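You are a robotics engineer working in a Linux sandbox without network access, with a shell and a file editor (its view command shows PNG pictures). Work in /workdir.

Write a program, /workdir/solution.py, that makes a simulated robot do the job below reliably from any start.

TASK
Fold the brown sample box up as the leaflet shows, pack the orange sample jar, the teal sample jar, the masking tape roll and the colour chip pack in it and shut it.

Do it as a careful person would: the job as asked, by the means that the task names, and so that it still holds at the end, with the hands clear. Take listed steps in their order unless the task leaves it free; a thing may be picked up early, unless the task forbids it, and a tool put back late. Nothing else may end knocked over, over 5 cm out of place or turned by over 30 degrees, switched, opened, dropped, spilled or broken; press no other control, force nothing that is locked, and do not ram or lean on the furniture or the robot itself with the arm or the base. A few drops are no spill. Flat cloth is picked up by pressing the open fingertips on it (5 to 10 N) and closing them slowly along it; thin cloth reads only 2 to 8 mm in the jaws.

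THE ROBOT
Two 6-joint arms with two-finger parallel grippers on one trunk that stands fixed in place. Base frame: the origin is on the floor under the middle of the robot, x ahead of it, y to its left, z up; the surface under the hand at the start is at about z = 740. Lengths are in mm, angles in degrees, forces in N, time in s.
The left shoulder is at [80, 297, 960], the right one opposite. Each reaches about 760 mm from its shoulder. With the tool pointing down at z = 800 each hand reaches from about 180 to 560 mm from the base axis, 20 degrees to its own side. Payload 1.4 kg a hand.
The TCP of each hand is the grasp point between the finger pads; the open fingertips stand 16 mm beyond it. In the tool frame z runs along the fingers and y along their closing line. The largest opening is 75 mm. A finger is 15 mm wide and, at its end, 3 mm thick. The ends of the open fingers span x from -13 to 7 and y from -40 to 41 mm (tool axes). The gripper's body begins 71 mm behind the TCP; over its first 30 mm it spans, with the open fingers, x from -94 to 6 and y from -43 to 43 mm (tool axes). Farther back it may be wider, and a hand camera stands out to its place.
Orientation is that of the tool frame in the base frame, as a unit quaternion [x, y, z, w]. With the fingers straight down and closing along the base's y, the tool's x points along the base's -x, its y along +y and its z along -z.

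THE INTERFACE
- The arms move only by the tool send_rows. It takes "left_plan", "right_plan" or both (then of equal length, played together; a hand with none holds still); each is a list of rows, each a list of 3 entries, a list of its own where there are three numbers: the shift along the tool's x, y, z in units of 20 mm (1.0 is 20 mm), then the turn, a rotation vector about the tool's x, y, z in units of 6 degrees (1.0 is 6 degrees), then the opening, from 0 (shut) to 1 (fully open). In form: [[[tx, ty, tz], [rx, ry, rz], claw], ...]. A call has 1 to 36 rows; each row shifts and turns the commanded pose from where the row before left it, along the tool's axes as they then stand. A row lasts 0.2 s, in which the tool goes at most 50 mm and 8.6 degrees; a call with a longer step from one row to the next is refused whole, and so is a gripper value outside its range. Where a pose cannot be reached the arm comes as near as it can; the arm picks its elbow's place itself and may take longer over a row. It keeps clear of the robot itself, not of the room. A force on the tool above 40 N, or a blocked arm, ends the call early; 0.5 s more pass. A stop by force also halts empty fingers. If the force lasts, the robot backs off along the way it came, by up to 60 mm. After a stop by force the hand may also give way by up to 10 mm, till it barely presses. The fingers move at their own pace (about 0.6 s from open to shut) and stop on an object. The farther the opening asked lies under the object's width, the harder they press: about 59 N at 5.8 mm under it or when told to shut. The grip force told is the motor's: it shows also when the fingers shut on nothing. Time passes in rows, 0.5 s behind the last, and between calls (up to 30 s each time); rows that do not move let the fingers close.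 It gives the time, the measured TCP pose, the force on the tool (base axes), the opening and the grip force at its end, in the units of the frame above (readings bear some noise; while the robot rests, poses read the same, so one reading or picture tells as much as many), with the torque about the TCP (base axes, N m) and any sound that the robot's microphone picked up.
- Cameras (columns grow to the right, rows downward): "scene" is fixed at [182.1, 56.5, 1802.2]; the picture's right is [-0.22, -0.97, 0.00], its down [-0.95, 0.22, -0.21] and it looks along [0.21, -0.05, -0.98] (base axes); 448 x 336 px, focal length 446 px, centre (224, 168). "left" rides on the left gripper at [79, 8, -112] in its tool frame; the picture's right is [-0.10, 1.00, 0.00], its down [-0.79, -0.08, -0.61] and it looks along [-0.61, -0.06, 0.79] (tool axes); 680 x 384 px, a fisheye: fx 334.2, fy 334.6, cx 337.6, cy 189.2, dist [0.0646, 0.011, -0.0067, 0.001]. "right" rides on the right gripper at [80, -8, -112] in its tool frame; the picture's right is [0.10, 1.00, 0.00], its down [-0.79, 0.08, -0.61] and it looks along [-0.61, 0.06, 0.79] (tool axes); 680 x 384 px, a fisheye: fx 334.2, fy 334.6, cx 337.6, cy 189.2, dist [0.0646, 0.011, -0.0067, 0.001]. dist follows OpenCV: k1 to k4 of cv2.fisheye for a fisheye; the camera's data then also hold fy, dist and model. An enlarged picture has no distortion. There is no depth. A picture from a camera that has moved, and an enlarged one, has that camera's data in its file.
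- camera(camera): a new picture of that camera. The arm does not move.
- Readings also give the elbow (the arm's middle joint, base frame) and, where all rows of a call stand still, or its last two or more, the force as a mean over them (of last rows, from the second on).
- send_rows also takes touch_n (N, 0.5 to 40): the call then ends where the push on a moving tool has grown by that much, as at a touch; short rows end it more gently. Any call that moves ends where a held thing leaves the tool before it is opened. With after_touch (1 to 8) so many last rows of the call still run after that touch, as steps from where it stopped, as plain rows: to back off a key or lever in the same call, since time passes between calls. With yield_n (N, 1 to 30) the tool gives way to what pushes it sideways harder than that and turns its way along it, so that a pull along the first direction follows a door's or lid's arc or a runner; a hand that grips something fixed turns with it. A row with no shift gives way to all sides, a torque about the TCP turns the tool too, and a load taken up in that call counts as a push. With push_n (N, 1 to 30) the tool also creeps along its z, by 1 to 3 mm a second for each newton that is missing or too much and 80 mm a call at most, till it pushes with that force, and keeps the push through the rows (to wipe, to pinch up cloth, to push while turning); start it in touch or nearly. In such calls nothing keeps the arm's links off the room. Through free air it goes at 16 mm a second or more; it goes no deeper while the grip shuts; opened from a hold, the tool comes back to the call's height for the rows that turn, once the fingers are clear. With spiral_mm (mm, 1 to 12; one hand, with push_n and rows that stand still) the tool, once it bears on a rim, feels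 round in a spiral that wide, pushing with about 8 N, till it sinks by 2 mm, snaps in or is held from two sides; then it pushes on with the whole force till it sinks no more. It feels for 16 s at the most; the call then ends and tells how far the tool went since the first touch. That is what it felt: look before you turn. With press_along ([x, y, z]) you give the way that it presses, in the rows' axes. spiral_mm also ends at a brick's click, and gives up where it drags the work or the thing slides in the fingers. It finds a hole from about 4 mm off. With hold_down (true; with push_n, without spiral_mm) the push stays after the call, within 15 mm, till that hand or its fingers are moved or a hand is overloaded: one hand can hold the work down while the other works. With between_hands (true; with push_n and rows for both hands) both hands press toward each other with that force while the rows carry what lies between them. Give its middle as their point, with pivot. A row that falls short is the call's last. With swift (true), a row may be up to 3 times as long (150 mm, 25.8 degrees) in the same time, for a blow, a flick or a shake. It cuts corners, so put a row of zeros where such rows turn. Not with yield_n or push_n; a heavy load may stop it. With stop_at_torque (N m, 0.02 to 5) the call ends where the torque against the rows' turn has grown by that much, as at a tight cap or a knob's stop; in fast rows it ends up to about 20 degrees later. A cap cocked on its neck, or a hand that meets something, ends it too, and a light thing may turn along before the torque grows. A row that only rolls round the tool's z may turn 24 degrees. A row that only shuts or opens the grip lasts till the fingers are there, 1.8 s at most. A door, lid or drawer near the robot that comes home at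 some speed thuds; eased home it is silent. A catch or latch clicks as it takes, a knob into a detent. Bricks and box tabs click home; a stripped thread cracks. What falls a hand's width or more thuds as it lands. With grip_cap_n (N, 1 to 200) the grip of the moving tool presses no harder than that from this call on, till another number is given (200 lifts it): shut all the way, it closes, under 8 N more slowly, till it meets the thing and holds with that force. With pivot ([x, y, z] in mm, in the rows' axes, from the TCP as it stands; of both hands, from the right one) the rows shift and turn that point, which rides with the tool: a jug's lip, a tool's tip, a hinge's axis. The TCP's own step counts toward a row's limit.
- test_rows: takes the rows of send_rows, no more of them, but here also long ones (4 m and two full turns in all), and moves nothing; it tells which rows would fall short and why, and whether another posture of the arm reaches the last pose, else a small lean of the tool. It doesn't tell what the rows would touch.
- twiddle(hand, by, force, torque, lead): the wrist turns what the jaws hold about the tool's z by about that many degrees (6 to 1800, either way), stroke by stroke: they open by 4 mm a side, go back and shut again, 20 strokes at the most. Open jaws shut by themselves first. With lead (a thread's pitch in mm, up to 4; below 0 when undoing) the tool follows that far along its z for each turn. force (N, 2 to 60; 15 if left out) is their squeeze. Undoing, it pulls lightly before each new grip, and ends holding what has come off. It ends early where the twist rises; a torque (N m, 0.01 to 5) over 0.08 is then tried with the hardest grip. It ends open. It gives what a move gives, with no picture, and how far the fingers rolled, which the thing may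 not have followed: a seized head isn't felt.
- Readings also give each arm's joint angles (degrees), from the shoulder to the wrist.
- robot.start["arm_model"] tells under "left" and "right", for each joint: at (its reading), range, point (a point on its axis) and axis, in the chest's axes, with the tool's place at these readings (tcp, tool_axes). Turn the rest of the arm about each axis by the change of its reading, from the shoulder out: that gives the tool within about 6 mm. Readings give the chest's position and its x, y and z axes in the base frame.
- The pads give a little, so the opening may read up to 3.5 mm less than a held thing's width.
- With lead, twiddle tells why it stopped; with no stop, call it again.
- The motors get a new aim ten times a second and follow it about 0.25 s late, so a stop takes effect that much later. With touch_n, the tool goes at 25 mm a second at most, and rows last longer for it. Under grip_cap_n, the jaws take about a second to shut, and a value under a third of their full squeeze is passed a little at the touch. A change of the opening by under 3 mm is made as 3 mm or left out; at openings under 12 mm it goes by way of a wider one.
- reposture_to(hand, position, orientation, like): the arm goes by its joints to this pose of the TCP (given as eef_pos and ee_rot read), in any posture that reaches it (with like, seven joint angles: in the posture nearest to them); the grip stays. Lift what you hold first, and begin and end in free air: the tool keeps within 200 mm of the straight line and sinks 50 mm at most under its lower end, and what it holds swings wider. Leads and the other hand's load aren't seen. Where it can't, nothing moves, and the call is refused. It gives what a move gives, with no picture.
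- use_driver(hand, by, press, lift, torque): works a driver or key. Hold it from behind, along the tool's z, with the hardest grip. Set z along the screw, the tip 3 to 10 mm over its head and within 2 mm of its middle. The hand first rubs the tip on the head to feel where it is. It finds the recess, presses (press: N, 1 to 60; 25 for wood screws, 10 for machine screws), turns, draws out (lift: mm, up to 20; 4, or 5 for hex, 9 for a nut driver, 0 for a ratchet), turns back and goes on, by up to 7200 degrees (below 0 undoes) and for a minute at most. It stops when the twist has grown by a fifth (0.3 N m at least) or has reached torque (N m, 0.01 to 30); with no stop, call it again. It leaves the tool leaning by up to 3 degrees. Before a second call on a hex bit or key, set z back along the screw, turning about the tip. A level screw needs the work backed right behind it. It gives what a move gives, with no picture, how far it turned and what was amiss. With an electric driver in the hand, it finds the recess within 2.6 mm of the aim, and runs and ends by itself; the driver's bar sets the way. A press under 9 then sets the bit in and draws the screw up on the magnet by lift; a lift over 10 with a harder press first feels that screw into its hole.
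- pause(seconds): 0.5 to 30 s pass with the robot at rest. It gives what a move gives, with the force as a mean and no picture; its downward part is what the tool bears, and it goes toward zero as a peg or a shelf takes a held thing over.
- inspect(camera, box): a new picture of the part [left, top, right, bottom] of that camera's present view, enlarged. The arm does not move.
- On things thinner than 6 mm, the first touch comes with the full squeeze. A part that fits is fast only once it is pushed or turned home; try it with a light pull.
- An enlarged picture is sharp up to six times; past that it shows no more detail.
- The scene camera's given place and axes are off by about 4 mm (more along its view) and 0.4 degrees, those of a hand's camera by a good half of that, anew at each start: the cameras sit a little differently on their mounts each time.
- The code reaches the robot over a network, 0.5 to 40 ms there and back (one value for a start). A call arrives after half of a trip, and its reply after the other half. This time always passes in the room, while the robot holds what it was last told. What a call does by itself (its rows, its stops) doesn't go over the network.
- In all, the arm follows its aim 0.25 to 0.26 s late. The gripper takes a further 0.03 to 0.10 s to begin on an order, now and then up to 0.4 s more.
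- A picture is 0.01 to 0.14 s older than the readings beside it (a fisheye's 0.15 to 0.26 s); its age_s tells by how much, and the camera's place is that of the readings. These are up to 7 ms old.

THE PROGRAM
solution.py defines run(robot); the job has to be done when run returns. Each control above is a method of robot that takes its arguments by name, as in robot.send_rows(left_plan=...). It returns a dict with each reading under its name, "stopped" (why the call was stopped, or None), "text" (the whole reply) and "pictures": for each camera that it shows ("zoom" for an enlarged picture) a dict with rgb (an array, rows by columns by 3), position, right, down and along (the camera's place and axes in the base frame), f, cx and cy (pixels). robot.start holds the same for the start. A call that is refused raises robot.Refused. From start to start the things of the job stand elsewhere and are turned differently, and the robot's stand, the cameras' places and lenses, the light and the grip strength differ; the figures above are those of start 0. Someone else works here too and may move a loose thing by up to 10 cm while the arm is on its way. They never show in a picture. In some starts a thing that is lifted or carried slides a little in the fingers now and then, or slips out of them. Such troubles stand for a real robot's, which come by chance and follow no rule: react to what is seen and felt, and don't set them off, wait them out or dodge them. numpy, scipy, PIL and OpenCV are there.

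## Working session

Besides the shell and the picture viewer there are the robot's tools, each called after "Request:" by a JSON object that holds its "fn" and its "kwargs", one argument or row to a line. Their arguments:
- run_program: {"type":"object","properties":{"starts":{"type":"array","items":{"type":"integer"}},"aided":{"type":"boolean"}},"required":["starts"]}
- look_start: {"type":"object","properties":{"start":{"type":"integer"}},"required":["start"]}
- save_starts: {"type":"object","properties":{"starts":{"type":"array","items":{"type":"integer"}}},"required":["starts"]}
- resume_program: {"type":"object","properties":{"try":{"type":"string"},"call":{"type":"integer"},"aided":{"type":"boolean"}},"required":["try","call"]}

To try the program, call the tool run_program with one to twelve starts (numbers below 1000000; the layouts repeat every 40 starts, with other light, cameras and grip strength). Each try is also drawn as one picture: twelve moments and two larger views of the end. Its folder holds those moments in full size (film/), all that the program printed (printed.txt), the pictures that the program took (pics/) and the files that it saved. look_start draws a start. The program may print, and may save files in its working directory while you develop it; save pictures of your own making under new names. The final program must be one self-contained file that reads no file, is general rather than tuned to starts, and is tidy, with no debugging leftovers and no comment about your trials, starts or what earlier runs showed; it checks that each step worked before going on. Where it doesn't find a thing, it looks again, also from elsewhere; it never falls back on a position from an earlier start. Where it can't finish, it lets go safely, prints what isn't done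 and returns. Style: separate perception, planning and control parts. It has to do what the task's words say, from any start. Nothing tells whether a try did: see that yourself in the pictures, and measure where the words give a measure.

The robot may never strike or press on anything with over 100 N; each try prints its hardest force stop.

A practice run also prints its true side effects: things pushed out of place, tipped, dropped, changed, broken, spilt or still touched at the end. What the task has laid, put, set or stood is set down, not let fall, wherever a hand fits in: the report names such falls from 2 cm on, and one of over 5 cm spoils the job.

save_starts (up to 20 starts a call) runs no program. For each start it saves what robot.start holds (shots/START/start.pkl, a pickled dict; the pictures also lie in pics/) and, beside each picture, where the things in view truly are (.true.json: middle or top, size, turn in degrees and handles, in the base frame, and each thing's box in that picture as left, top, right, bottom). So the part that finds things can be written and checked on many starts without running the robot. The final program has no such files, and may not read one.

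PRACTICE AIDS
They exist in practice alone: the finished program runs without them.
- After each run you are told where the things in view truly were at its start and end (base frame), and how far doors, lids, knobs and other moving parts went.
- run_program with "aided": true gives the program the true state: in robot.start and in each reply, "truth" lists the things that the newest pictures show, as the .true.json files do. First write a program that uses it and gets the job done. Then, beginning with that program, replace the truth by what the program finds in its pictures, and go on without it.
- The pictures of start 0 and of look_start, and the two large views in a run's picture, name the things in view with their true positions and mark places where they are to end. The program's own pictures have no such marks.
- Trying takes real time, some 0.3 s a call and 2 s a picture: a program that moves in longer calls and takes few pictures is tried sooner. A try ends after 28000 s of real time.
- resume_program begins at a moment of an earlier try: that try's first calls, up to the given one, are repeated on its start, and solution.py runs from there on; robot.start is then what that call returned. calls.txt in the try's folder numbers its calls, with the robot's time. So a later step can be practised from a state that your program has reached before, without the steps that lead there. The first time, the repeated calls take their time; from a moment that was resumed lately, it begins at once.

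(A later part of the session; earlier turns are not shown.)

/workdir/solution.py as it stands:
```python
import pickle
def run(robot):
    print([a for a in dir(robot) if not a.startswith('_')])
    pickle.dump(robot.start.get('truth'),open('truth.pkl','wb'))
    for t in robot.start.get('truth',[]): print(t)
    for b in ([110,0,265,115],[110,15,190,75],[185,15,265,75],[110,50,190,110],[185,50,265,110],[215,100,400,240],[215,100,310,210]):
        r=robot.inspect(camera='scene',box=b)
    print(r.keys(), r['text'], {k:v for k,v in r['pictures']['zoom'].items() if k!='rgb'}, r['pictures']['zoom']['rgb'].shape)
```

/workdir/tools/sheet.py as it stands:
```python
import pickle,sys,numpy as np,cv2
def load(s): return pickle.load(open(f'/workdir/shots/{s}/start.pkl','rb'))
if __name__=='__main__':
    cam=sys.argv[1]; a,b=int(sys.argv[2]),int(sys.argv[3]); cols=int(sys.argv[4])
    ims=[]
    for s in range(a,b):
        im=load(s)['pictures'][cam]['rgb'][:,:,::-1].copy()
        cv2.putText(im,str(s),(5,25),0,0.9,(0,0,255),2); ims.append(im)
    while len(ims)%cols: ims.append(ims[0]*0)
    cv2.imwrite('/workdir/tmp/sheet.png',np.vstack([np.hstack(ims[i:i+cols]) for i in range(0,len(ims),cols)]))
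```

```bash
cd /workdir; ls -R runs/004_start5; cat runs/004_start5/calls.txt; head -3 runs/004_start5/printed.txt; cat > tools/cat.py <<'E'
import sys,cv2,numpy as np
# usage: cat.py out cols scale files...
out=sys.argv[1]; cols=int(sys.argv[2]); sc=float(sys.argv[3]); ims=[cv2.imread(f) for f in sys.argv[4:]]
ims=[cv2.resize(i,None,fx=sc,fy=sc,interpolation=cv2.INTER_CUBIC if sc>1 else cv2.INTER_AREA) for i in ims]
H=max(i.shape[0] for i in ims);W=max(i.shape[1] for i in ims)
o=[]
for i,f in zip(ims,sys.argv[4:]):
    c=np.zeros((H,W,3),np.uint8); c[:i.shape[0],:i.shape[1]]=i; cv2.putText(c,f.split('/')[-1][:-4],(4,14),0,0.5,(0,255,255),1); o.append(c)
while len(o)%cols: o.append(o[0]*0)
cv2.imwrite(out,np.vstack([np.hstack(o[i:i+cols]) for i in range(0,len(o),cols)]))
E
python3 tools/cat.py tmp/a.png 2 2 runs/004_start5/pics/00[2-5]*zoom.png;python3 tools/cat.py tmp/b.png 2 2 runs/004_start5/pics/00[167]*zoom.png
```

```text
runs/004_start5:
calls.txt
film
film.png
pics
printed.txt
solution.py
truth.pkl

runs/004_start5/film:
00_0s.png
01_0s.png
02_0s.png
03_0s.png
04_0s.png
05_0s.png
06_0s.png
07_0s.png
08_0s.png
09_0s.png
10_0s.png
11_0s.png

runs/004_start5/pics:
000_left.json
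000_left.png
000_right.json
000_right.png
000_scene.json
000_scene.png
001_zoom.json
001_zoom.png
002_zoom.json
002_zoom.png
003_zoom.json
003_zoom.png
004_zoom.json
004_zoom.png
005_zoom.json
005_zoom.png
006_zoom.json
006_zoom.png
007_zoom.json
007_zoom.png
1 0.1 s inspect
2 0.1 s inspect
3 0.1 s inspect
4 0.1 s inspect
5 0.1 s inspect
6 0.2 s inspect
7 0.2 s inspect
['Refused', 'start']
{'name': 'brown sample box', 'centre': [521.0, -169.0, 741.0], 'size': [183.0, 173.0, 3.0], 'yaw': 167.0, 'tilt': 0, 'foot_top_z': [740.0, 743.0]}
{'name': 'orange sample jar', 'centre': [526.0, 232.0, 759.0], 'size': [39.0, 39.0, 30.0], 'yaw': -85.0, 'tilt': 0, 'foot_top_z': [744.0, 774.0]}
```

View /workdir/tmp/a.png

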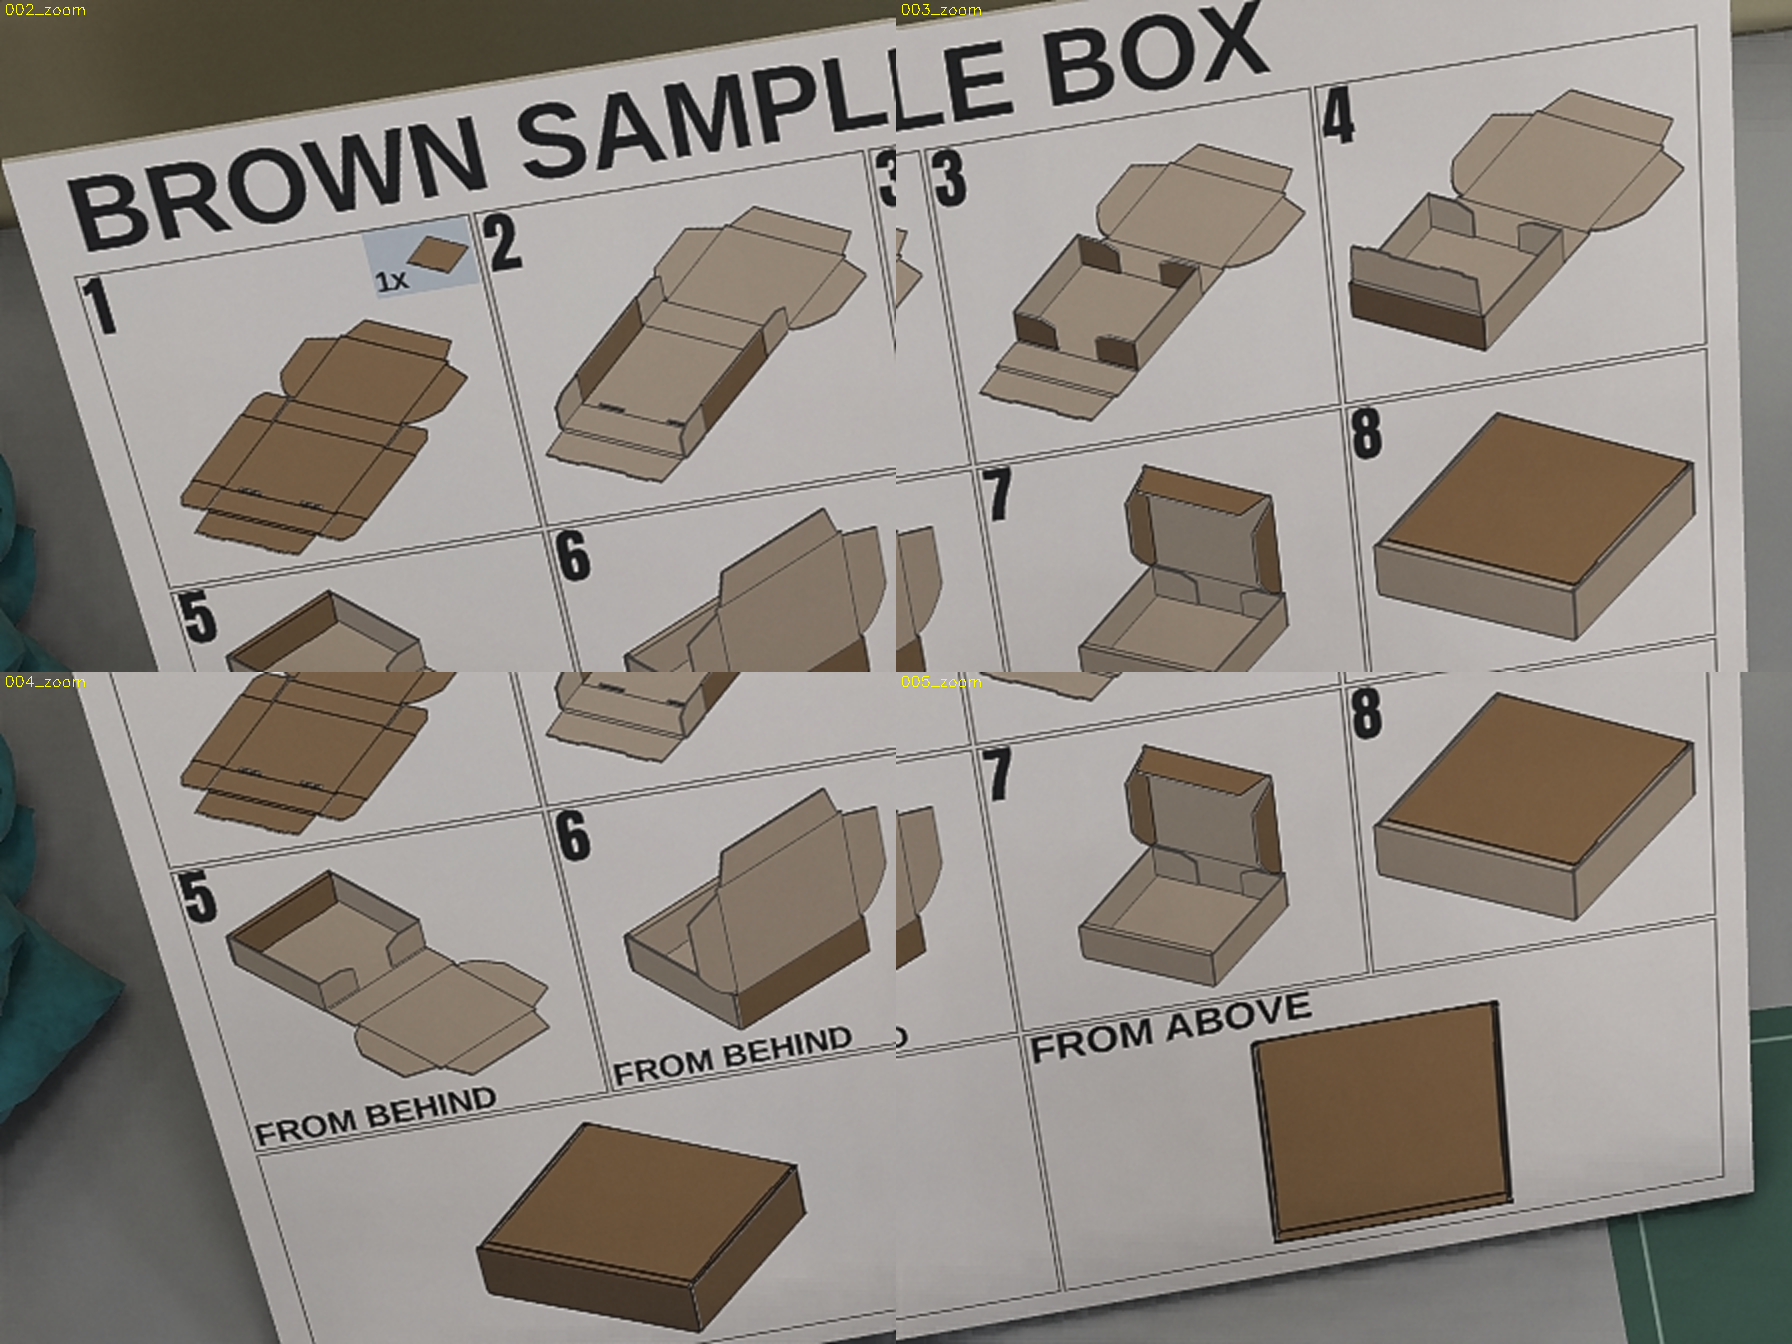

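View /workdir/tmp/b.png

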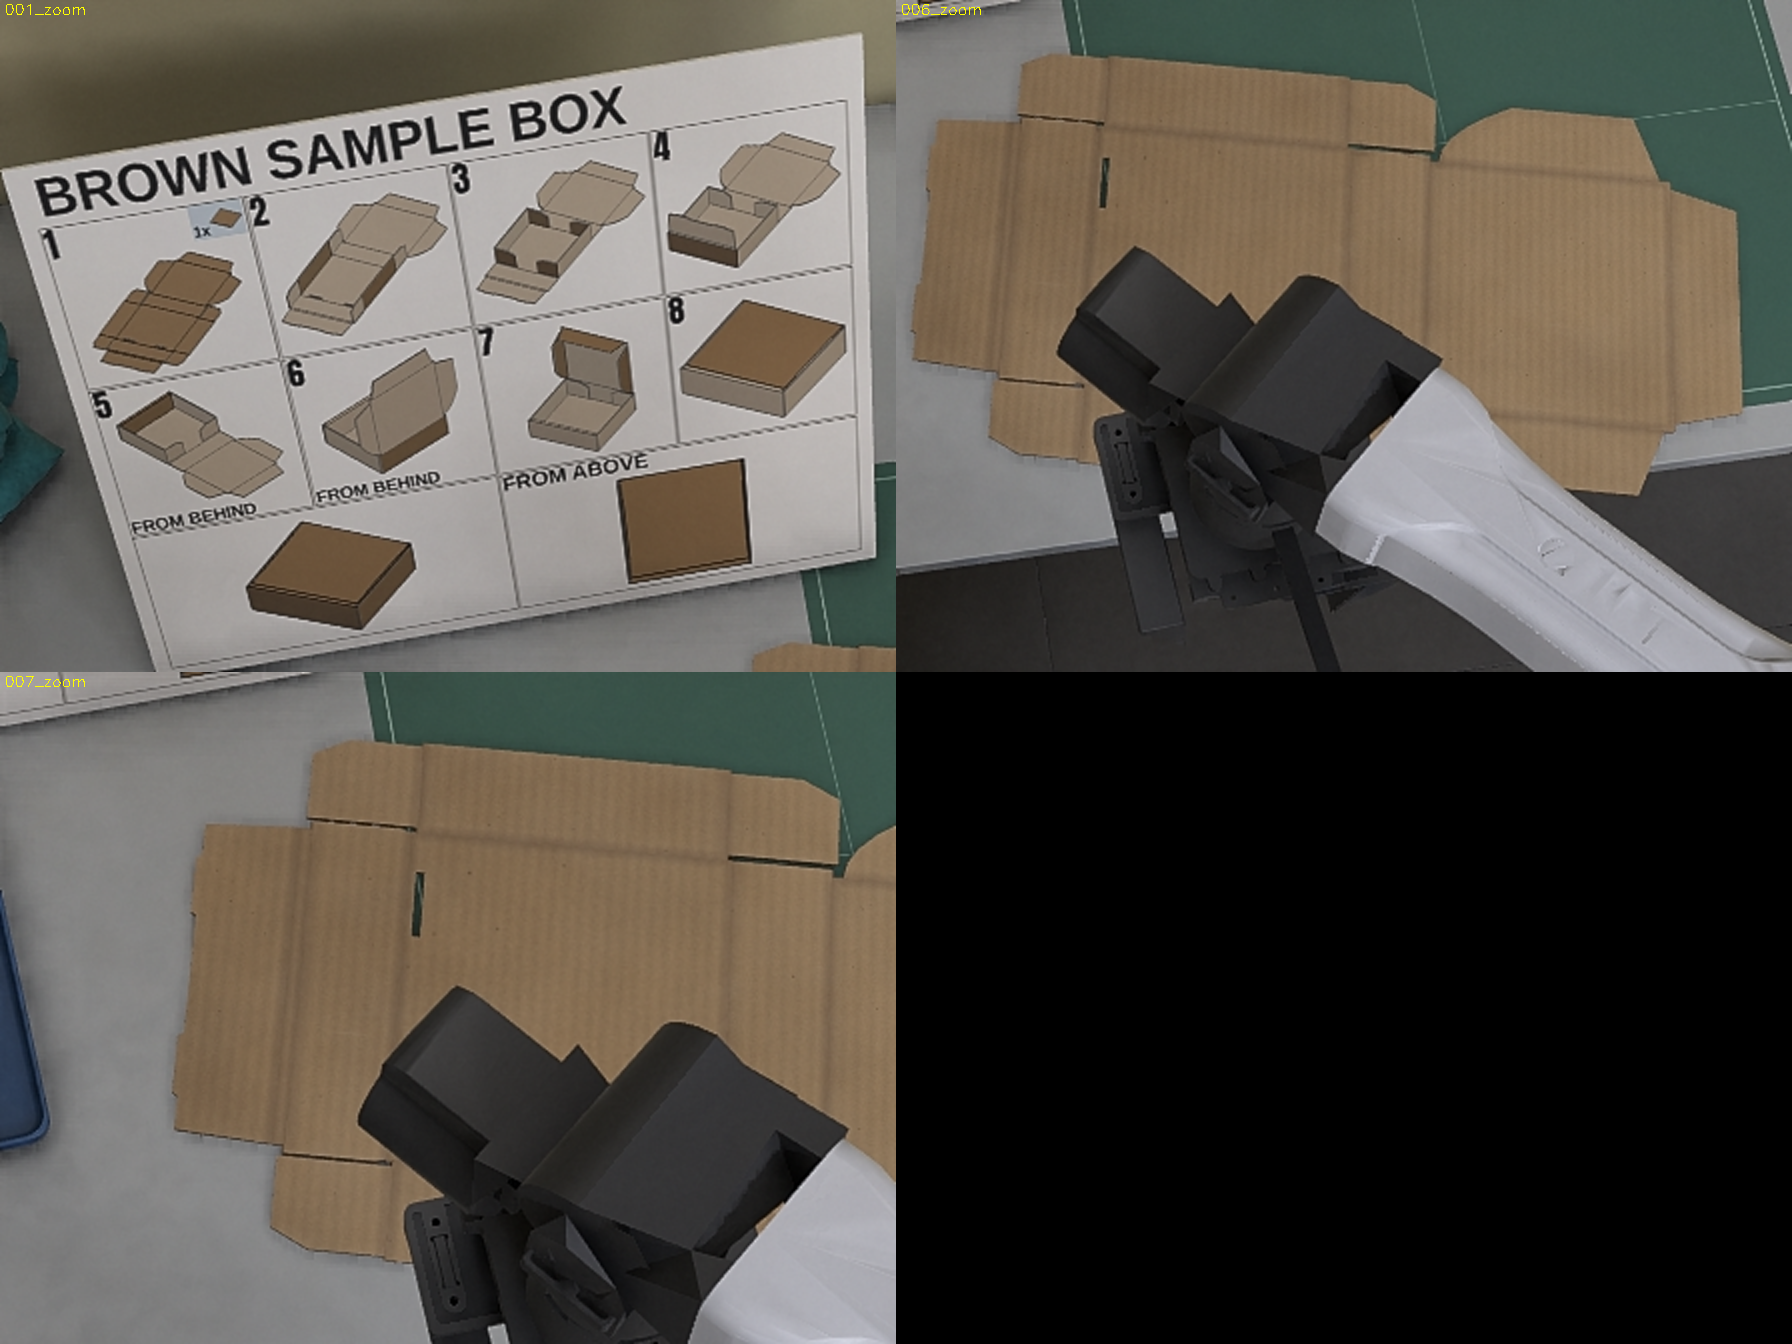

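```bash
cd /workdir; python3 - <<'E'
import json,pickle,numpy as np,collections
acc=collections.defaultdict(list); other=collections.defaultdict(list)
for s in range(40):
    th={}
    for c in ['scene','left','right']:
        for t in json.load(open(f'/workdir/shots/{s}/pics/000_{c}.true.json'))['things']: th[t['name']]=t
    b=th['brown sample box']; c=np.array(b['centre']); a=np.radians(b['yaw']-180)
    R=np.array([[np.cos(a),np.sin(a),0],[-np.sin(a),np.cos(a),0],[0,0,1]])
    for n,t in th.items():
        if 'pivot' in t:
            h=t.get('handles',[[np.nan]*3])[0]
            acc[n].append(np.r_[R@(np.array(t['centre'])-c),R@(np.array(t['pivot'])-c),R@np.array(t['axis']),R@(np.array(h)-c),t['now'],t['shut_open']])
        elif 'centre' in t: other[n].append(np.r_[t['centre'],t['size'],t['yaw']])
np.set_printoptions(precision=1,suppress=True,linewidth=200)
for n,v in acc.items(): print(n[17:].ljust(18),len(v),np.mean(v,0), np.std(v,0).max())
for n,v in other.items(): print(n,len(v),np.min(v,0),np.max(v,0))
E
python3 tools/cat.py tmp/a.png 1 1 runs/004_start5/film.png; python3 -c "
import cv2;print(cv2.imread('/workdir/runs/004_start5/film.png').shape,cv2.imread('/workdir/runs/004_start5/film/00_0s.png').shape)"; python3 -c "import mujoco" ; pip list 2>/dev/null; which gcc g++ cc clang
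```

```text
right front ear    40 [-118.2  112.4    0.  -118.9   83.2    0.     1.     0.     0.  -113.9  135.1    0.     0.    90.     0. ] 0.7553100807532331
right side         40 [-118.3   -0.1    0.   -91.5   -0.1    0.    -0.     1.     0.     nan    nan    nan    0.    90.     0. ] nan
wall top           39 [ -0.2 143.1   0.   -0.2 139.6   0.    1.   -0.    0.    nan   nan   nan   0.   90.    0. ] nan
front wall         40 [ -0.1 113.2   0.   -0.1  86.7   0.    1.    0.    0.    nan   nan   nan   0.   90.    0. ] nan
inner wall         37 [ -0.2 172.6   0.   -0.3 146.4   0.    1.    0.    0.   -0.2 190.7   0.    0.   90.    0. ] 0.9341042523272637
right back ear     36 [-118.  -112.7    0.  -118.6  -83.3    0.    -1.    -0.     0.  -113.7 -135.3    0.     0.    90.     0. ] 0.8184864907259489
left front ear     18 [117.8 112.7   0.1 118.5  83.4   0.1   1.    0.    0.  107.1 135.3   0.1   0.   90.    0. ] 0.8030046475603156
left side          13 [118.1   0.1   0.1  91.4  -0.1   0.    0.   -1.    0.    nan   nan   nan   0.   90.    0. ] nan
back wall          27 [   0.1 -113.3    0.1    0.   -86.6    0.    -1.    -0.     0.     nan    nan    nan    0.    90.     0. ] nan
right lid wing     6 [-107.9 -224.6    0.   -87.1 -221.2    0.     0.     1.     0.  -124.2 -237.     0.     0.    90.     0. ] 1.330552377352627
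lid                1 [  -0.8 -220.9    0.    -0.6 -139.3    0.    -1.    -0.     0.     nan    nan    nan    0.    90.     0. ] nan
brown sample box 40 [ 290. -302.  741.  183.  173.    3. -177.] [528. -85. 741. 183. 173.   3. 180.]
orange sample jar 40 [ 289.   49.  759.   39.   39.   30. -119.] [539. 301. 759.  39.  39.  30. -68.]
teal sample jar 40 [ 286.  -24.  759.   39.   39.   30. -119.] [533. 225. 759.  39.  39.  30. -68.]
masking tape roll 40 [ 379.   71.  753.   53.   53.   19. -180.] [617. 299. 753.  53.  53.  19. 180.]
colour chip pack 40 [ 376.   -2.  753.   36.   64.   18. -119.] [623. 223. 753.  36.  64.  18. -68.]
picking tray 21 [ 335.   49.  747.  170.  200.   14. -104.] [535. 263. 747. 170. 200.  14. -68.]
folded teal t-shirt 33 [364. 280. 750. 189. 229.  21. -91.] [577. 480. 792. 189. 229.  21. -89.]
(1000, 1280, 3) (400, 640, 3)which: no gcc in (/usr/local/sbin:/usr/local/bin:/usr/sbin:/usr/bin:/sbin:/bin)
which: no g++ in (/usr/local/sbin:/usr/local/bin:/usr/sbin:/usr/bin:/sbin:/bin)
which: no cc in (/usr/local/sbin:/usr/local/bin:/usr/sbin:/usr/bin:/sbin:/bin)
which: no clang in (/usr/local/sbin:/usr/local/bin:/usr/sbin:/usr/bin:/sbin:/bin)
```

View /workdir/runs/004_start5/film.png

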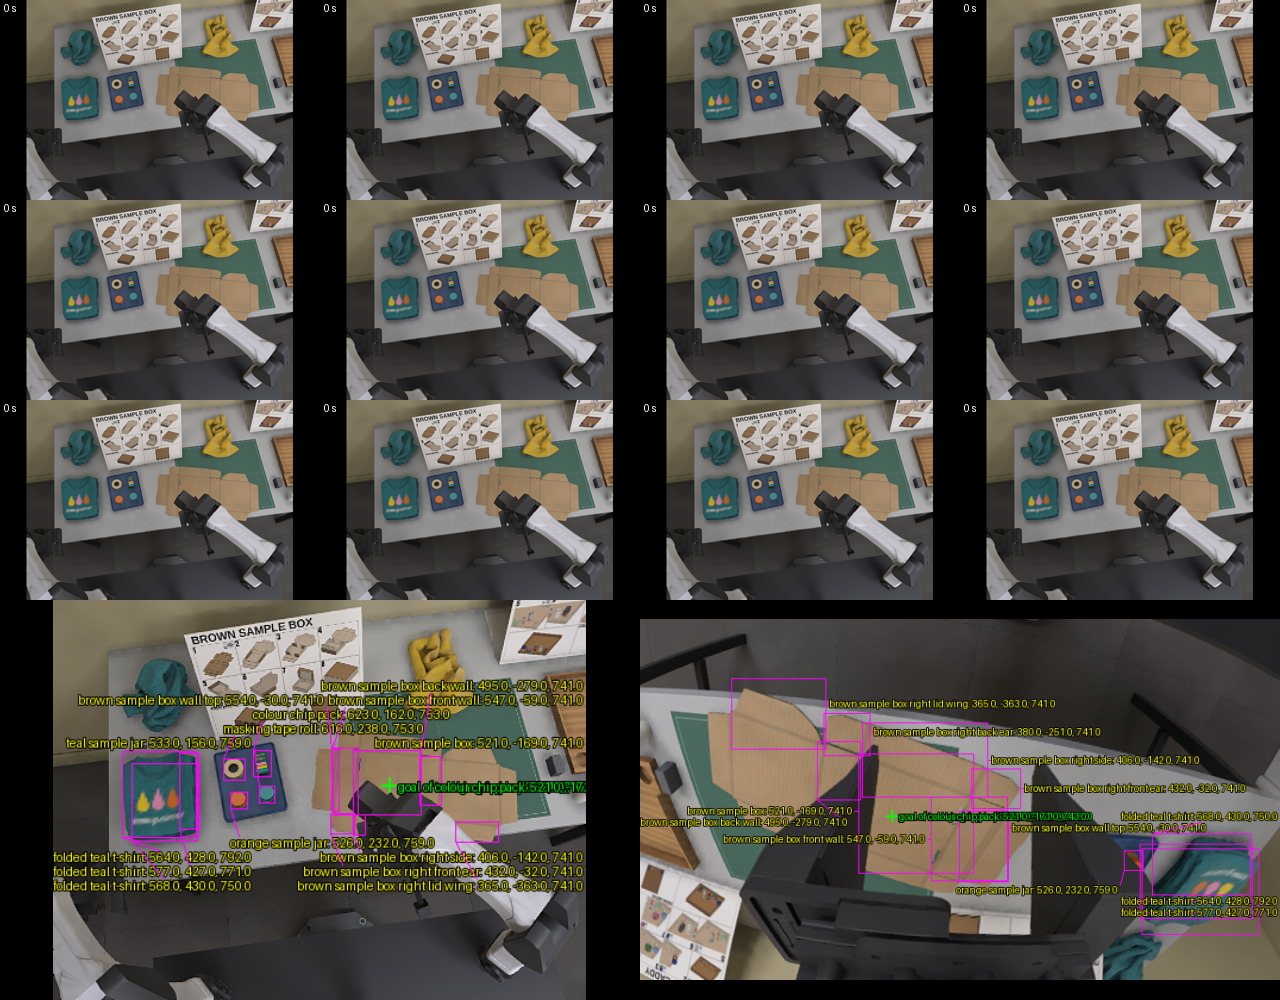

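```bash
cd /workdir
python3 - <<'E'
import pickle,numpy as np
from scipy.spatial.transform import Rotation as Ro
np.set_printoptions(precision=2,suppress=True,linewidth=200)
for s in (0,1,7):
  d=pickle.load(open(f'/workdir/shots/{s}/start.pkl','rb'))
  for h in ('left','right'):
    m=d['arm_model'][h]
    P=np.array(m['point']);A=np.array(m['axis']);q=np.radians(m['at']);tcp=np.array(m['tcp']);R=np.array(m['tool_axes']).T
    # go to zero
    for i in range(6,-1,-1):
        if i==2: continue
        r=Ro.from_rotvec(-q[i]*A[i]/np.linalg.norm(A[i])).as_matrix()
        for j in range(i+1,7): P[j]=P[i]+r@(P[j]-P[i]);A[j]=r@A[j]
        tcp=P[i]+r@(tcp-P[i]);R=r@R
    print(s,h);print(np.c_[P,A]);print(tcp,R.ravel())
E
```

```text
0 left
[[ 60.   300.   -40.9    0.     0.    -1.  ]
 [ 79.96 299.98  -0.    -0.     1.     0.  ]
 [ 79.96 299.98  -0.     0.     0.     0.  ]
 [ 80.02 299.99 263.98  -0.     1.    -0.  ]
 [ 20.03 299.98 508.93  -0.     1.    -0.  ]
 [-19.5  300.   582.93  -1.    -0.    -0.  ]
 [ 20.04 264.7  582.93  -0.     1.     0.  ]]
[ 64.05 133.74 582.95] [ 1. -0.  0.  0. -0. -1.  0.  1. -0.]
0 right
[[  60.   -300.    -40.9     0.      0.      1.  ]
 [  80.01 -299.99    0.      0.      1.      0.  ]
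 [  80.01 -299.99    0.      0.      0.      0.  ]
 [  79.97 -299.99  264.04    0.      1.     -0.  ]
 [  20.   -299.97  509.04    0.      1.     -0.  ]
 [ -19.55 -300.01  583.03    1.     -0.      0.  ]
 [  19.98 -264.71  582.98    0.      1.      0.  ]]
[  63.95 -133.66  583.06] [ 1.  0.  0. -0.  0.  1.  0. -1.  0.]
1 left
[[ 60.   300.   -40.9    0.     0.    -1.  ]
 [ 79.99 299.95  -0.    -0.     1.     0.  ]
 [ 79.99 299.95  -0.     0.     0.     0.  ]
 [ 79.96 299.97 264.01  -0.     1.     0.  ]
 [ 20.01 300.01 509.1   -0.     1.     0.  ]
 [-19.43 300.01 583.13  -1.    -0.     0.  ]
 [ 20.03 264.72 583.1   -0.     1.     0.  ]]
[ 64.01 133.73 583.06] [ 1.  0.  0.  0.  0. -1. -0.  1. -0.]
1 right
[[  60.   -300.    -40.9     0.      0.      1.  ]
 [  79.96 -299.93    0.      0.      1.      0.  ]
 [  79.96 -299.93    0.      0.      0.      0.  ]
 [  79.98 -299.95  264.05    0.      1.      0.  ]
 [  20.05 -299.97  509.04    0.      1.      0.  ]
 [ -19.44 -299.92  583.04    1.     -0.      0.  ]
 [  20.08 -264.63  583.08    0.      1.      0.  ]]
[  64.02 -133.64  583.1 ] [ 1. -0.  0. -0.  0.  1. -0. -1.  0.]
7 left
[[ 60.   300.   -40.9    0.     0.    -1.  ]
 [ 79.96 299.94  -0.    -0.     1.     0.  ]
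 [ 79.96 299.94  -0.     0.     0.     0.  ]
 [ 79.99 299.99 264.01  -0.     1.    -0.  ]
 [ 20.03 300.   509.05  -0.     1.     0.  ]
 [-19.44 299.95 582.98  -1.    -0.    -0.  ]
 [ 20.1  264.58 582.99  -0.     1.     0.  ]]
[ 64.11 133.64 583.01] [ 1. -0.  0.  0. -0. -1.  0.  1. -0.]
7 right
[[  60.   -300.    -40.9     0.      0.      1.  ]
 [  80.01 -299.96   -0.     -0.      1.      0.  ]
 [  80.01 -299.96   -0.      0.      0.      0.  ]
 [  80.02 -299.98  263.97   -0.      1.     -0.  ]
 [  19.96 -300.03  508.94   -0.      1.     -0.  ]
 [ -19.56 -300.03  582.95    1.      0.      0.  ]
 [  19.98 -264.74  582.94   -0.      1.     -0.  ]]
[  63.96 -133.73  582.93] [ 1.  0. -0.  0. -0.  1.  0. -1. -0.]
```

```bash
cd /workdir; mkdir -p src exp; cat > src/kin.py <<'E'
import numpy as np
import cv2
from scipy.spatial.transform import Rotation

X, Y, Z = np.eye(3)


def unit(v):
    v = np.asarray(v, float)
    return v / np.linalg.norm(v)


def rot(axis, degrees):
    return Rotation.from_rotvec(unit(axis) * np.radians(degrees)).as_matrix()


def rotvec(R):
    return Rotation.from_matrix(R).as_rotvec()


def pose(p=(0, 0, 0), R=None):
    T = np.eye(4)
    T[:3, 3] = p
    if R is not None:
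        T[:3, :3] = R
    return T


def inv(T):
    return pose(-T[:3, :3].T @ T[:3, 3], T[:3, :3].T)


def apply(T, points):
    return np.asarray(points, float) @ T[:3, :3].T + T[:3, 3]


def about(point, axis, degrees):
    R = rot(axis, degrees)
    return pose(point - R @ point, R)


def axes(z, x):
    """Tool orientation whose fingers point along z and whose camera side faces x."""
    z = unit(z)
    x = unit(np.asarray(x, float) - np.dot(x, z) * z)
    return np.column_stack([x, np.cross(z, x), z])


def blend(A, B, s):
    R = A[:3, :3] @ Rotation.from_rotvec(s * rotvec(A[:3, :3].T @ B[:3, :3])).as_matrix()
    return pose((1 - s) * A[:3, 3] + s * B[:3, 3], R)


def gap(A, B):
    return np.linalg.norm(A[:3, 3] - B[:3, 3]), np.degrees(np.linalg.norm(rotvec(A[:3, :3].T @ B[:3, :3])))


LIMITS = np.array([[-148, 173], [-88, 118], [2, 175], [-88, 88], [2, 178], [-118, 118]], float)
SIDE = {'left': 1, 'right': -1}


def joints(hand, T):
    """Elbow-up joint angles for a tool pose and their least margin (degrees; negative: out of reach)."""
    s = SIDE[hand]
    R = T[:3, :3]
    w = T[:3, 3] - 166.3 * R[:, 2] - 44 * R[:, 0] - [60, 300 * s, 960]
    yaw = np.arctan2(w[1], w[0])
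    c, n = np.cos(yaw), np.sin(yaw)
    Rl = np.array([[c, n, 0], [-n, c, 0], [0, 0, 1]]) @ R
    z = Rl[:, 2]
    pitch = np.arctan2(z[0], z[2]) % (2 * np.pi)
    swing = np.arccos(np.clip(-s * z[1], -1, 1))
    e = np.array([np.cos(pitch), 0, -np.sin(pitch)])
    roll = s * np.arctan2(Rl[:, 1] @ e, Rl[:, 0] @ e)
    r, h = np.hypot(w[0], w[1]) - 20 - 74 * np.sin(pitch), w[2] - 74 * np.cos(pitch)
    a, b, crank = 264.0, np.hypot(60, 245), np.arctan2(60, 245)
    d = np.hypot(r, h)
    bend = np.arccos(np.clip((d * d - a * a - b * b) / (2 * a * b), -1, 1))
    shoulder = np.arctan2(r, h) - np.arctan2(b * np.sin(bend), a + b * np.cos(bend))
    elbow = bend + crank
    q = np.degrees([-s * yaw, shoulder, elbow, pitch - shoulder - elbow, swing, roll])
    margin = min((q - LIMITS[:, 0]).min(), (LIMITS[:, 1] - q).min(), (a + b - d) / 2)
    return q, margin
E
cat > tools/tk.py <<'E'
import sys;sys.path.insert(0,'/workdir/src')
from kin import *
import pickle
np.set_printoptions(precision=1,suppress=True,linewidth=200)
for s in (0,1,7):
  d=pickle.load(open(f'/workdir/shots/{s}/start.pkl','rb'))
  for h in ('left','right'):
    T=pose(d[h+'_eef_pos'],Rotation.from_quat(d[h+'_ee_rot']).as_matrix())
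    print(h,joints(h,T),d[h+'_joint angles'])
E
python3 tools/tk.py
```

```text
left (array([ 9.2,  4.1, 94.6, 81.1, 89.5,  8.8]), np.float64(6.881325361444269)) [9.2, 4.1, 0.0, 94.6, 81.2, 89.4, 8.7]
right (array([46. , 20.9, 73.9, 85.3, 89.6, 45.2]), np.float64(2.6883527341245212)) [46.0, 20.8, 0.0, 74.0, 85.2, 89.6, 45.2]
left (array([-19.9,   6.9,  92.1,  81.7,  90.7, -19.5]), np.float64(6.298707399222906)) [-20.0, 6.9, 0.0, 92.1, 81.7, 90.7, -19.5]
right (array([13.4,  9.8, 88.2, 82. , 89.5, 12.9]), np.float64(5.967563442955907)) [13.4, 9.8, 0.0, 88.2, 82.0, 89.5, 12.9]
left (array([-37.9,   5. ,  94.3,  80.8,  90.5, -37.4]), np.float64(7.1893065313128375)) [-37.8, 5.0, 0.0, 94.3, 80.8, 90.6, -37.3]
right (array([44.3, 17.1, 79. , 83.8, 89.8, 43.2]), np.float64(4.20164396382107)) [44.3, 17.2, 0.0, 78.9, 83.9, 89.8, 43.3]
```

```bash
cd /workdir; cat > src/ctl0.py <<'E'
import pickle, time
np.set_printoptions(precision=1, suppress=True, linewidth=200)
HANDS = ('left', 'right')


class Rig:
    def __init__(self, robot):
        self.robot = robot
        self.log = []
        self.take(robot.start)
        self.aim = {h: self.at(h) for h in HANDS}
        self.claw = {h: min(1.0, self.last[h + '_width'] / 75) for h in HANDS}

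    def take(self, reply):
        if 'left_eef_pos' in reply:
            self.last = reply
        if 'truth' in reply:
            self.truth = {t['name'].replace('brown sample box ', ''): t for t in reply['truth']}
        self.log.append({k: v for k, v in reply.items() if k != 'pictures'})
        return reply

    def at(self, hand):
        return pose(self.last[hand + '_eef_pos'], Rotation.from_quat(self.last[hand + '_ee_rot']).as_matrix())

    def rows(self, plans, **options):
        """plans: hand -> list of (pose, claw)."""
        n = max(len(p) for p in plans.values())
        for i in range(0, n, 36):
            args = {}
            for h, p in plans.items():
                p = p + [p[-1]] * (n - len(p))
                out = []
                for T, claw in p[i:i + 36]:
                    D = inv(self.aim[h]) @ T
                    out.append([(D[:3, 3] / 20).tolist(), (np.degrees(rotvec(D[:3, :3])) / 6).tolist(), float(claw)])
                    self.aim[h], self.claw[h] = T, claw
                args[h + '_plan'] = out
            r = self.take(self.robot.send_rows(**args, **options))
            if r['stopped']:
                print('STOP', r['stopped'])
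                break
        return r

    def path(self, hand, goals, claw=None, step=30, turn=7):
        A, c, out = self.aim[hand], self.claw[hand] if claw is None else claw, []
        for G in goals:
            if isinstance(G, tuple):
                G, c = G
            d, a = gap(A, G)
            n = max(1, int(np.ceil(max(d / step, a / turn))))
            out += [(blend(A, G, (i + 1) / n), c) for i in range(n)]
            A = G
        m = min(joints(hand, T)[1] for T, _ in out)
        if m < 0:
            print('UNREACHABLE', hand, m, joints(hand, out[-1][0])[0])
        return out

    def go(self, hand, goals, claw=None, step=30, turn=7, **options):
        return self.rows({hand: self.path(hand, goals, claw, step, turn)}, **options)

    def show(self, tag, hand):
        T, A = self.at(hand), self.aim[hand]
        print(tag, hand, 't', self.last['t'], 'at', T[:3, 3], 'off', T[:3, 3] - A[:3, 3], 'rot', np.degrees(rotvec(T[:3, :3] @ A[:3, :3].T)),
              'F', np.array(self.last[hand + '_ft_force']), 'w', self.last[hand + '_width'], self.last[hand + '_finger_force'])

    def dump(self):
        pickle.dump(self.log, open('log.pkl', 'wb'))


DOWN = axes(-Z, -X)
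E
cat > build.sh <<'E'
#!/bin/bash
# usage: build.sh parts...
cd /workdir; cat "$@" > solution.py; python3 -m py_compile solution.py
E
chmod +x build.sh
cat > exp/e1.py <<'E'

def proj(cam, P):
    d=np.asarray(P,float)-cam['position']; z=d@cam['along']
    return np.array([cam['cx']+cam['f']*(d@cam['right'])/z, cam['cy']+cam['f']*(d@cam['down'])/z])

def run(robot):
    g = Rig(robot)
    sc = robot.start['pictures']['scene']
    t0=time.time()
    g.show('start','right')
    r=g.go('right',[pose([350,-300,900],DOWN)]); print(r['text']); print(r.keys(), r['pictures'].keys(), time.time()-t0)
    for i in range(3):
        g.show('hold','right'); g.go('right',[g.aim['right']])
    for d in ([5,0,0],[5,0,0],[-5,0,0],[-5,0,0],[0,5,0],[0,5,0],[0,-5,0],[0,-5,0],[0,0,5],[0,0,5],[0,0,-5],[0,0,-5]):
        g.go('right',[pose(d)@g.aim['right']]); g.show(str(d),'right')
    print(time.time()-t0)
    def shot():
        c=proj(sc,apply(g.at('right'),[-10,0,-90]))
        g.take(robot.inspect(camera='scene',box=[c[0]-80,c[1]-60,c[0]+80,c[1]+60]))
        c=proj(sc,apply(g.at('right'),[0,0,-20]))
        g.take(robot.inspect(camera='scene',box=[c[0]-40,c[1]-30,c[0]+40,c[1]+30]))
    shot()
    g.go('right',[pose([350,-300,900],rot(Z,90)@DOWN)]); g.show('r90','right'); shot()
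    g.go('right',[g.aim['right']],claw=0); shot()
    g.go('right',[pose([350,-300,900],rot(Z,-90)@DOWN)],claw=1); g.show('r-90','right'); shot()
    g.go('right',[g.aim['right']],claw=0); shot()
    g.take(robot.camera(camera='right'))
    print(time.time()-t0)
    g.dump()
E
./build.sh src/kin.py src/ctl0.py exp/e1.py
```

```text
(no output)
```

Request:
{"fn": "run_program", "kwargs": {
  "starts": [3]
}}

```text
start 3: the program ran to its end; ended at 19 s after 31 calls; force stops 0; side effects: none; picture: runs/005_start3/film.png
truly, at the start (base frame, mm): brown sample box middle [326.0, -279.0, 741.0], turned 177.0 degrees; orange sample jar middle [289.0, 150.0, 759.0], turned -92.0 degrees; brown sample box inside top [326.0, -281.0, 743.0], turned 177.0 degrees; teal sample jar middle [286.0, 74.0, 759.0], turned -92.0 degrees; masking tape roll middle [379.0, 144.0, 753.0], turned 178.0 degrees; colour chip pack middle [376.0, 68.0, 753.0], turned -92.0 degrees; brown sample box front wall middle [331.0, -166.0, 741.0], turned to -0.0 degrees (shut 90.0, open 0.0); picking tray middle [335.0, 110.0, 747.0], turned -92.0 degrees; brown sample box wall top middle [332.0, -136.0, 741.0], turned to -0.0 degrees (shut 90.0, open 0.0); brown sample box inner wall middle [334.0, -107.0, 741.0], turned to -0.0 degrees (shut 90.0, open 0.0); brown sample box right front ear middle [213.0, -161.0, 741.0], turned to -0.0 degrees (shut 90.0, open 0.0); brown sample box left front ear middle [449.0, -172.0, 741.0], turned to -0.0 degrees (shut 90.0, open 0.0); brown sample box right side middle [208.0, -274.0, 741.0], turned to 0.0 degrees (shut 90.0, open 0.0); brown sample box left side middle [444.0, -285.0, 741.0], turned to 0.0 degrees (shut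 90.0, open 0.0); brown sample box back wall middle [321.0, -392.0, 741.0], turned to -0.0 degrees (shut 90.0, open 0.0); brown sample box right back ear middle [203.0, -386.0, 741.0], turned to 0.0 degrees (shut 90.0, open 0.0)
truly, at the end (base frame, mm): brown sample box middle [326.0, -279.0, 741.0], turned 177.0 degrees; orange sample jar middle [289.0, 150.0, 759.0], turned -92.0 degrees; brown sample box inside top [326.0, -281.0, 743.0], turned 177.0 degrees; teal sample jar middle [286.0, 74.0, 759.0], turned -92.0 degrees; masking tape roll middle [379.0, 144.0, 753.0], turned 178.0 degrees; colour chip pack middle [376.0, 68.0, 753.0], turned -92.0 degrees; brown sample box left side middle [444.0, -285.0, 741.0], turned to 0.0 degrees (shut 90.0, open 0.0); brown sample box back wall middle [321.0, -392.0, 741.0], turned to -0.0 degrees (shut 90.0, open 0.0); brown sample box front wall middle [331.0, -166.0, 741.0], turned to -0.0 degrees (shut 90.0, open 0.0); brown sample box left back ear middle [439.0, -397.0, 741.0], turned to 0.0 degrees (shut 90.0, open 0.0); brown sample box right side middle [208.0, -274.0, 741.0], turned to 0.0 degrees (shut 90.0, open 0.0); brown sample box left front ear middle [449.0, -172.0, 741.0], turned to -0.0 degrees (shut 90.0, open 0.0); brown sample box wall top middle [332.0, -136.0, 741.0], turned to -0.0 degrees (shut 90.0, open 0.0); brown sample box right back ear middle [203.0, -386.0, 741.0], turned to 0.0 degrees (shut 90.0, open 0.0); brown sample box inner wall middle [334.0, -107.0, 741.0], turned to -0.0 degrees (shut 90.0, open 0.0); brown sample box right front ear middle [213.0, -161.0, 741.0], turned to -0.0 degrees (shut 90.0, open 0.0)
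truly, parts that move: brown sample box front wall turns from 90 (shut) to 0 (open) degrees: -0 at the start, -0 to -0 on the way, -0 at the end; brown sample box wall top turns from 90 (shut) to 0 (open) degrees: -0 at the start, -0 to -0 on the way, -0 at the end; brown sample box inner wall turns from 90 (shut) to 0 (open) degrees: -0 at the start, -0 to -0 on the way, -0 at the end; brown sample box right front ear turns from 90 (shut) to 0 (open) degrees: -0 at the start, -0 to -0 on the way, -0 at the end; brown sample box left front ear turns from 90 (shut) to 0 (open) degrees: -0 at the start, -0 to -0 on the way, -0 at the end; brown sample box right side turns from 90 (shut) to 0 (open) degrees: 0 at the start, 0 to 0 on the way, 0 at the end; brown sample box left side turns from 90 (shut) to 0 (open) degrees: 0 at the start, 0 to 0 on the way, 0 at the end; brown sample box back wall turns from 90 (shut) to 0 (open) degrees: -0 at the start, -0 to -0 on the way, -0 at the end
_pos', 'left_ee_rot', 'left_ft_force', 'left_torque', 'left_width', 'left_finger_force', 'left_joint angles', 'left_elbow', 'right_eef_pos', 'right_ee_rot', 'right_ft_force', 'right_torque', 'right_width', 'right_finger_force', 'right_joint angles', 'right_elbow', "right joints allow a turn about the tool's z of", 'chest position', 'chest axes', 'pictures']) dict_keys([]) 1.0118346214294434
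hold right t 1.6 at [ 348.7 -298.6  909.5] off [-1.3  1.4  9.5] rot [ 0.3 -0.  -0.9] F [ 0.6 -0.1  2. ] w 75.1 0.0
hold right t 2.2 at [ 352.2 -299.1  908.6] off [2.2 0.9 8.6] rot [ 0.3 -0.9 -0.3] F [-0.5  1.1  1.1] w 75.1 0.1
hold right t 3.0 at [ 352.2 -299.2  908.5] off [2.2 0.8 8.5] rot [ 0.3 -0.8 -0.3] F [-1.4 -0.2  0.9] w 75.1 0.1
[5, 0, 0] right t 4.4 at [ 351.5 -299.2  903.8] off [-3.5  0.8  3.8] rot [ 0.3  0.2 -0.3] F [-4.   0.  -0.7] w 75.1 0.0
[5, 0, 0] right t 5.1 at [ 355.4 -298.9  902.4] off [-4.6  1.1  2.4] rot [ 0.3  0.3 -0.2] F [-4.5  0.  -0.6] w 75.1 0.1
[-5, 0, 0] right t 5.8 at [ 356.6 -299.2  902.4] off [1.6 0.8 2.4] rot [ 0.3  0.1 -0.3] F [0.5 0.9 0.8] w 75.1 0.0
[-5, 0, 0] right t 6.5 at [ 350.6 -298.9  898.1] off [ 0.6  1.1 -1.9] rot [ 0.5  1.  -0.2] F [ 3.9  0.3 -0.5] w 75.1 0.1
[0, 5, 0] right t 7.2 at [ 350.3 -297.1  897.9] off [ 0.3 -2.1 -2.1] rot [0.3 1.1 0.1] F [ 4.8 -0.9  1.1] w 75.1 0.0
[0, 5, 0] right t 7.9 at [ 350.4 -291.2  897.5] off [ 0.4 -1.2 -2.5] rot [0.3 1.  0.3] F [ 4.4 -0.3 -0.2] w 75.1 0.1
[0, -5, 0] right t 8.6 at [ 350.  -292.9  896.8] off [ 0.   2.1 -3.2] rot [ 0.5  1.1 -0. ] F [ 4.5  0.6 -0.2] w 75.1 0.0
[0, -5, 0] right t 9.3 at [ 350.1 -297.3  896.8] off [ 0.1  2.7 -3.2] rot [ 0.3  1.1 -0.3] F [ 5.2  1.  -0.5] w 75.1 0.1
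[0, 0, 5] right t 10.0 at [ 349.6 -297.4  897.2] off [-0.4  2.6 -7.8] rot [ 0.5  1.1 -0.1] F [ 2.6 -0.9 -1.4] w 75.1 0.1
[0, 0, 5] right t 10.7 at [ 346.6 -297.5  899.7] off [ -3.4   2.5 -10.3] rot [ 0.3  1.6 -0.1] F [ 0.3  0.3 -2.2] w 75.1 0.0
[0, 0, -5] right t 11.4 at [ 346.6 -297.5  899.8] off [-3.4  2.5 -5.2] rot [ 0.3  1.6 -0.1] F [ 2.2  0.3 -1.5] w 75.1 0.0
[0, 0, -5] right t 12.1 at [ 349.3 -297.4  898.9] off [-0.7  2.6 -1.1] rot [ 0.3  1.  -0.1] F [2.  0.2 0.7] w 75.1 0.0
8.284513711929321
r90 right t 15.2 at [ 349.3 -301.5  896.6] off [-0.7 -1.5 -3.4] rot [ 0.2  1.3 -2.5] F [5.2 0.  0.9] w 75.1 0.1
UNREACHABLE right -62.0 [ -8.6   7.5 115.1  57.4  90.   81.4]
r-90 right t 18.1 at [ 350.  -297.5  897.9] off [ 0.   2.5 -2.1] rot [  -1.2    0.8 -145.3] F [3.1 1.4 1.1] w 75.1 0.0
16.29663348197937
```

```bash
cd /workdir; head -24 runs/005_start3/printed.txt | cut -c1-300; ls runs/005_start3/pics | grep png | tr '\n' ' '; python3 tools/cat.py tmp/a.png 4 1 $(ls runs/005_start3/pics/*zoom.png | head -8)
```

```text
start right t 0.0 at [ 327.2 -219.9 1005.5] off [0. 0. 0.] rot [0. 0. 0.] F [ 0.9 -0.8 -1.1] w 75.1 0.1
t: 1.6
left_eef_pos: [269.5, 46.2, 1006.5]
left_ee_rot: [0.005, 1.0, 0.003, 0.005]
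left_ft_force: [0.3, -0.2, -1.2]
left_torque: [0.0, 0.03, -0.01]
left_width: 75.1
left_finger_force: 0.1
left_joint angles: [45.4, 19.6, 0.0, 75.3, 84.8, 90.7, 44.7]
left_elbow: [135.9, 222.9, 1209.1]
right_eef_pos: [348.7, -298.6, 909.5]
right_ee_rot: [0.008, 1.0, 0.003, 0.0]
right_ft_force: [0.6, -0.1, 2.0]
right_torque: [0.05, 0.08, -0.06]
right_width: 75.1
right_finger_force: 0.0
right_joint angles: [-0.1, 15.1, 0.0, 103.6, 61.2, 89.6, 0.8]
right_elbow: [149.1, -300.0, 1215.0]
right joints allow a turn about the tool's z of: [120.0, -120.0]
chest position: [-0.0, 0.1, 959.9]
chest axes: [[1.0, 0.0, 0.0], [0.0, 1.0, 0.0], [0.0, 0.0, 1.0]]
dict_keys(['stopped', 'text', 't', 'left_eef_pos', 'left_ee_rot', 'left_ft_force', 'left_torque', 'left_width', 'left_finger_force', 'left_joint angles', 'left_elbow', 'right_eef_pos', 'right_ee_rot', 'right_ft_force', 'right_torque', 'right_width', 'right_finger_force', 'right_joint angles', 'right
hold right t 1.6 at [ 348.7 -298.6  909.5] off [-1.3  1.4  9.5] rot [ 0.3 -0.  -0.9] F [ 0.6 -0.1  2. ] w 75.1 0.0
hold right t 2.2 at [ 352.2 -299.1  908.6] off [2.2 0.9 8.6] rot [ 0.3 -0.9 -0.3] F [-0.5  1.1  1.1] w 75.1 0.1
000_left.png 000_right.png 000_scene.png 019_zoom.png 020_zoom.png 022_zoom.png 023_zoom.png 026_zoom.png 027_zoom.png 029_zoom.png 030_zoom.png 032_zoom.png 033_zoom.png 034_right.png 
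```

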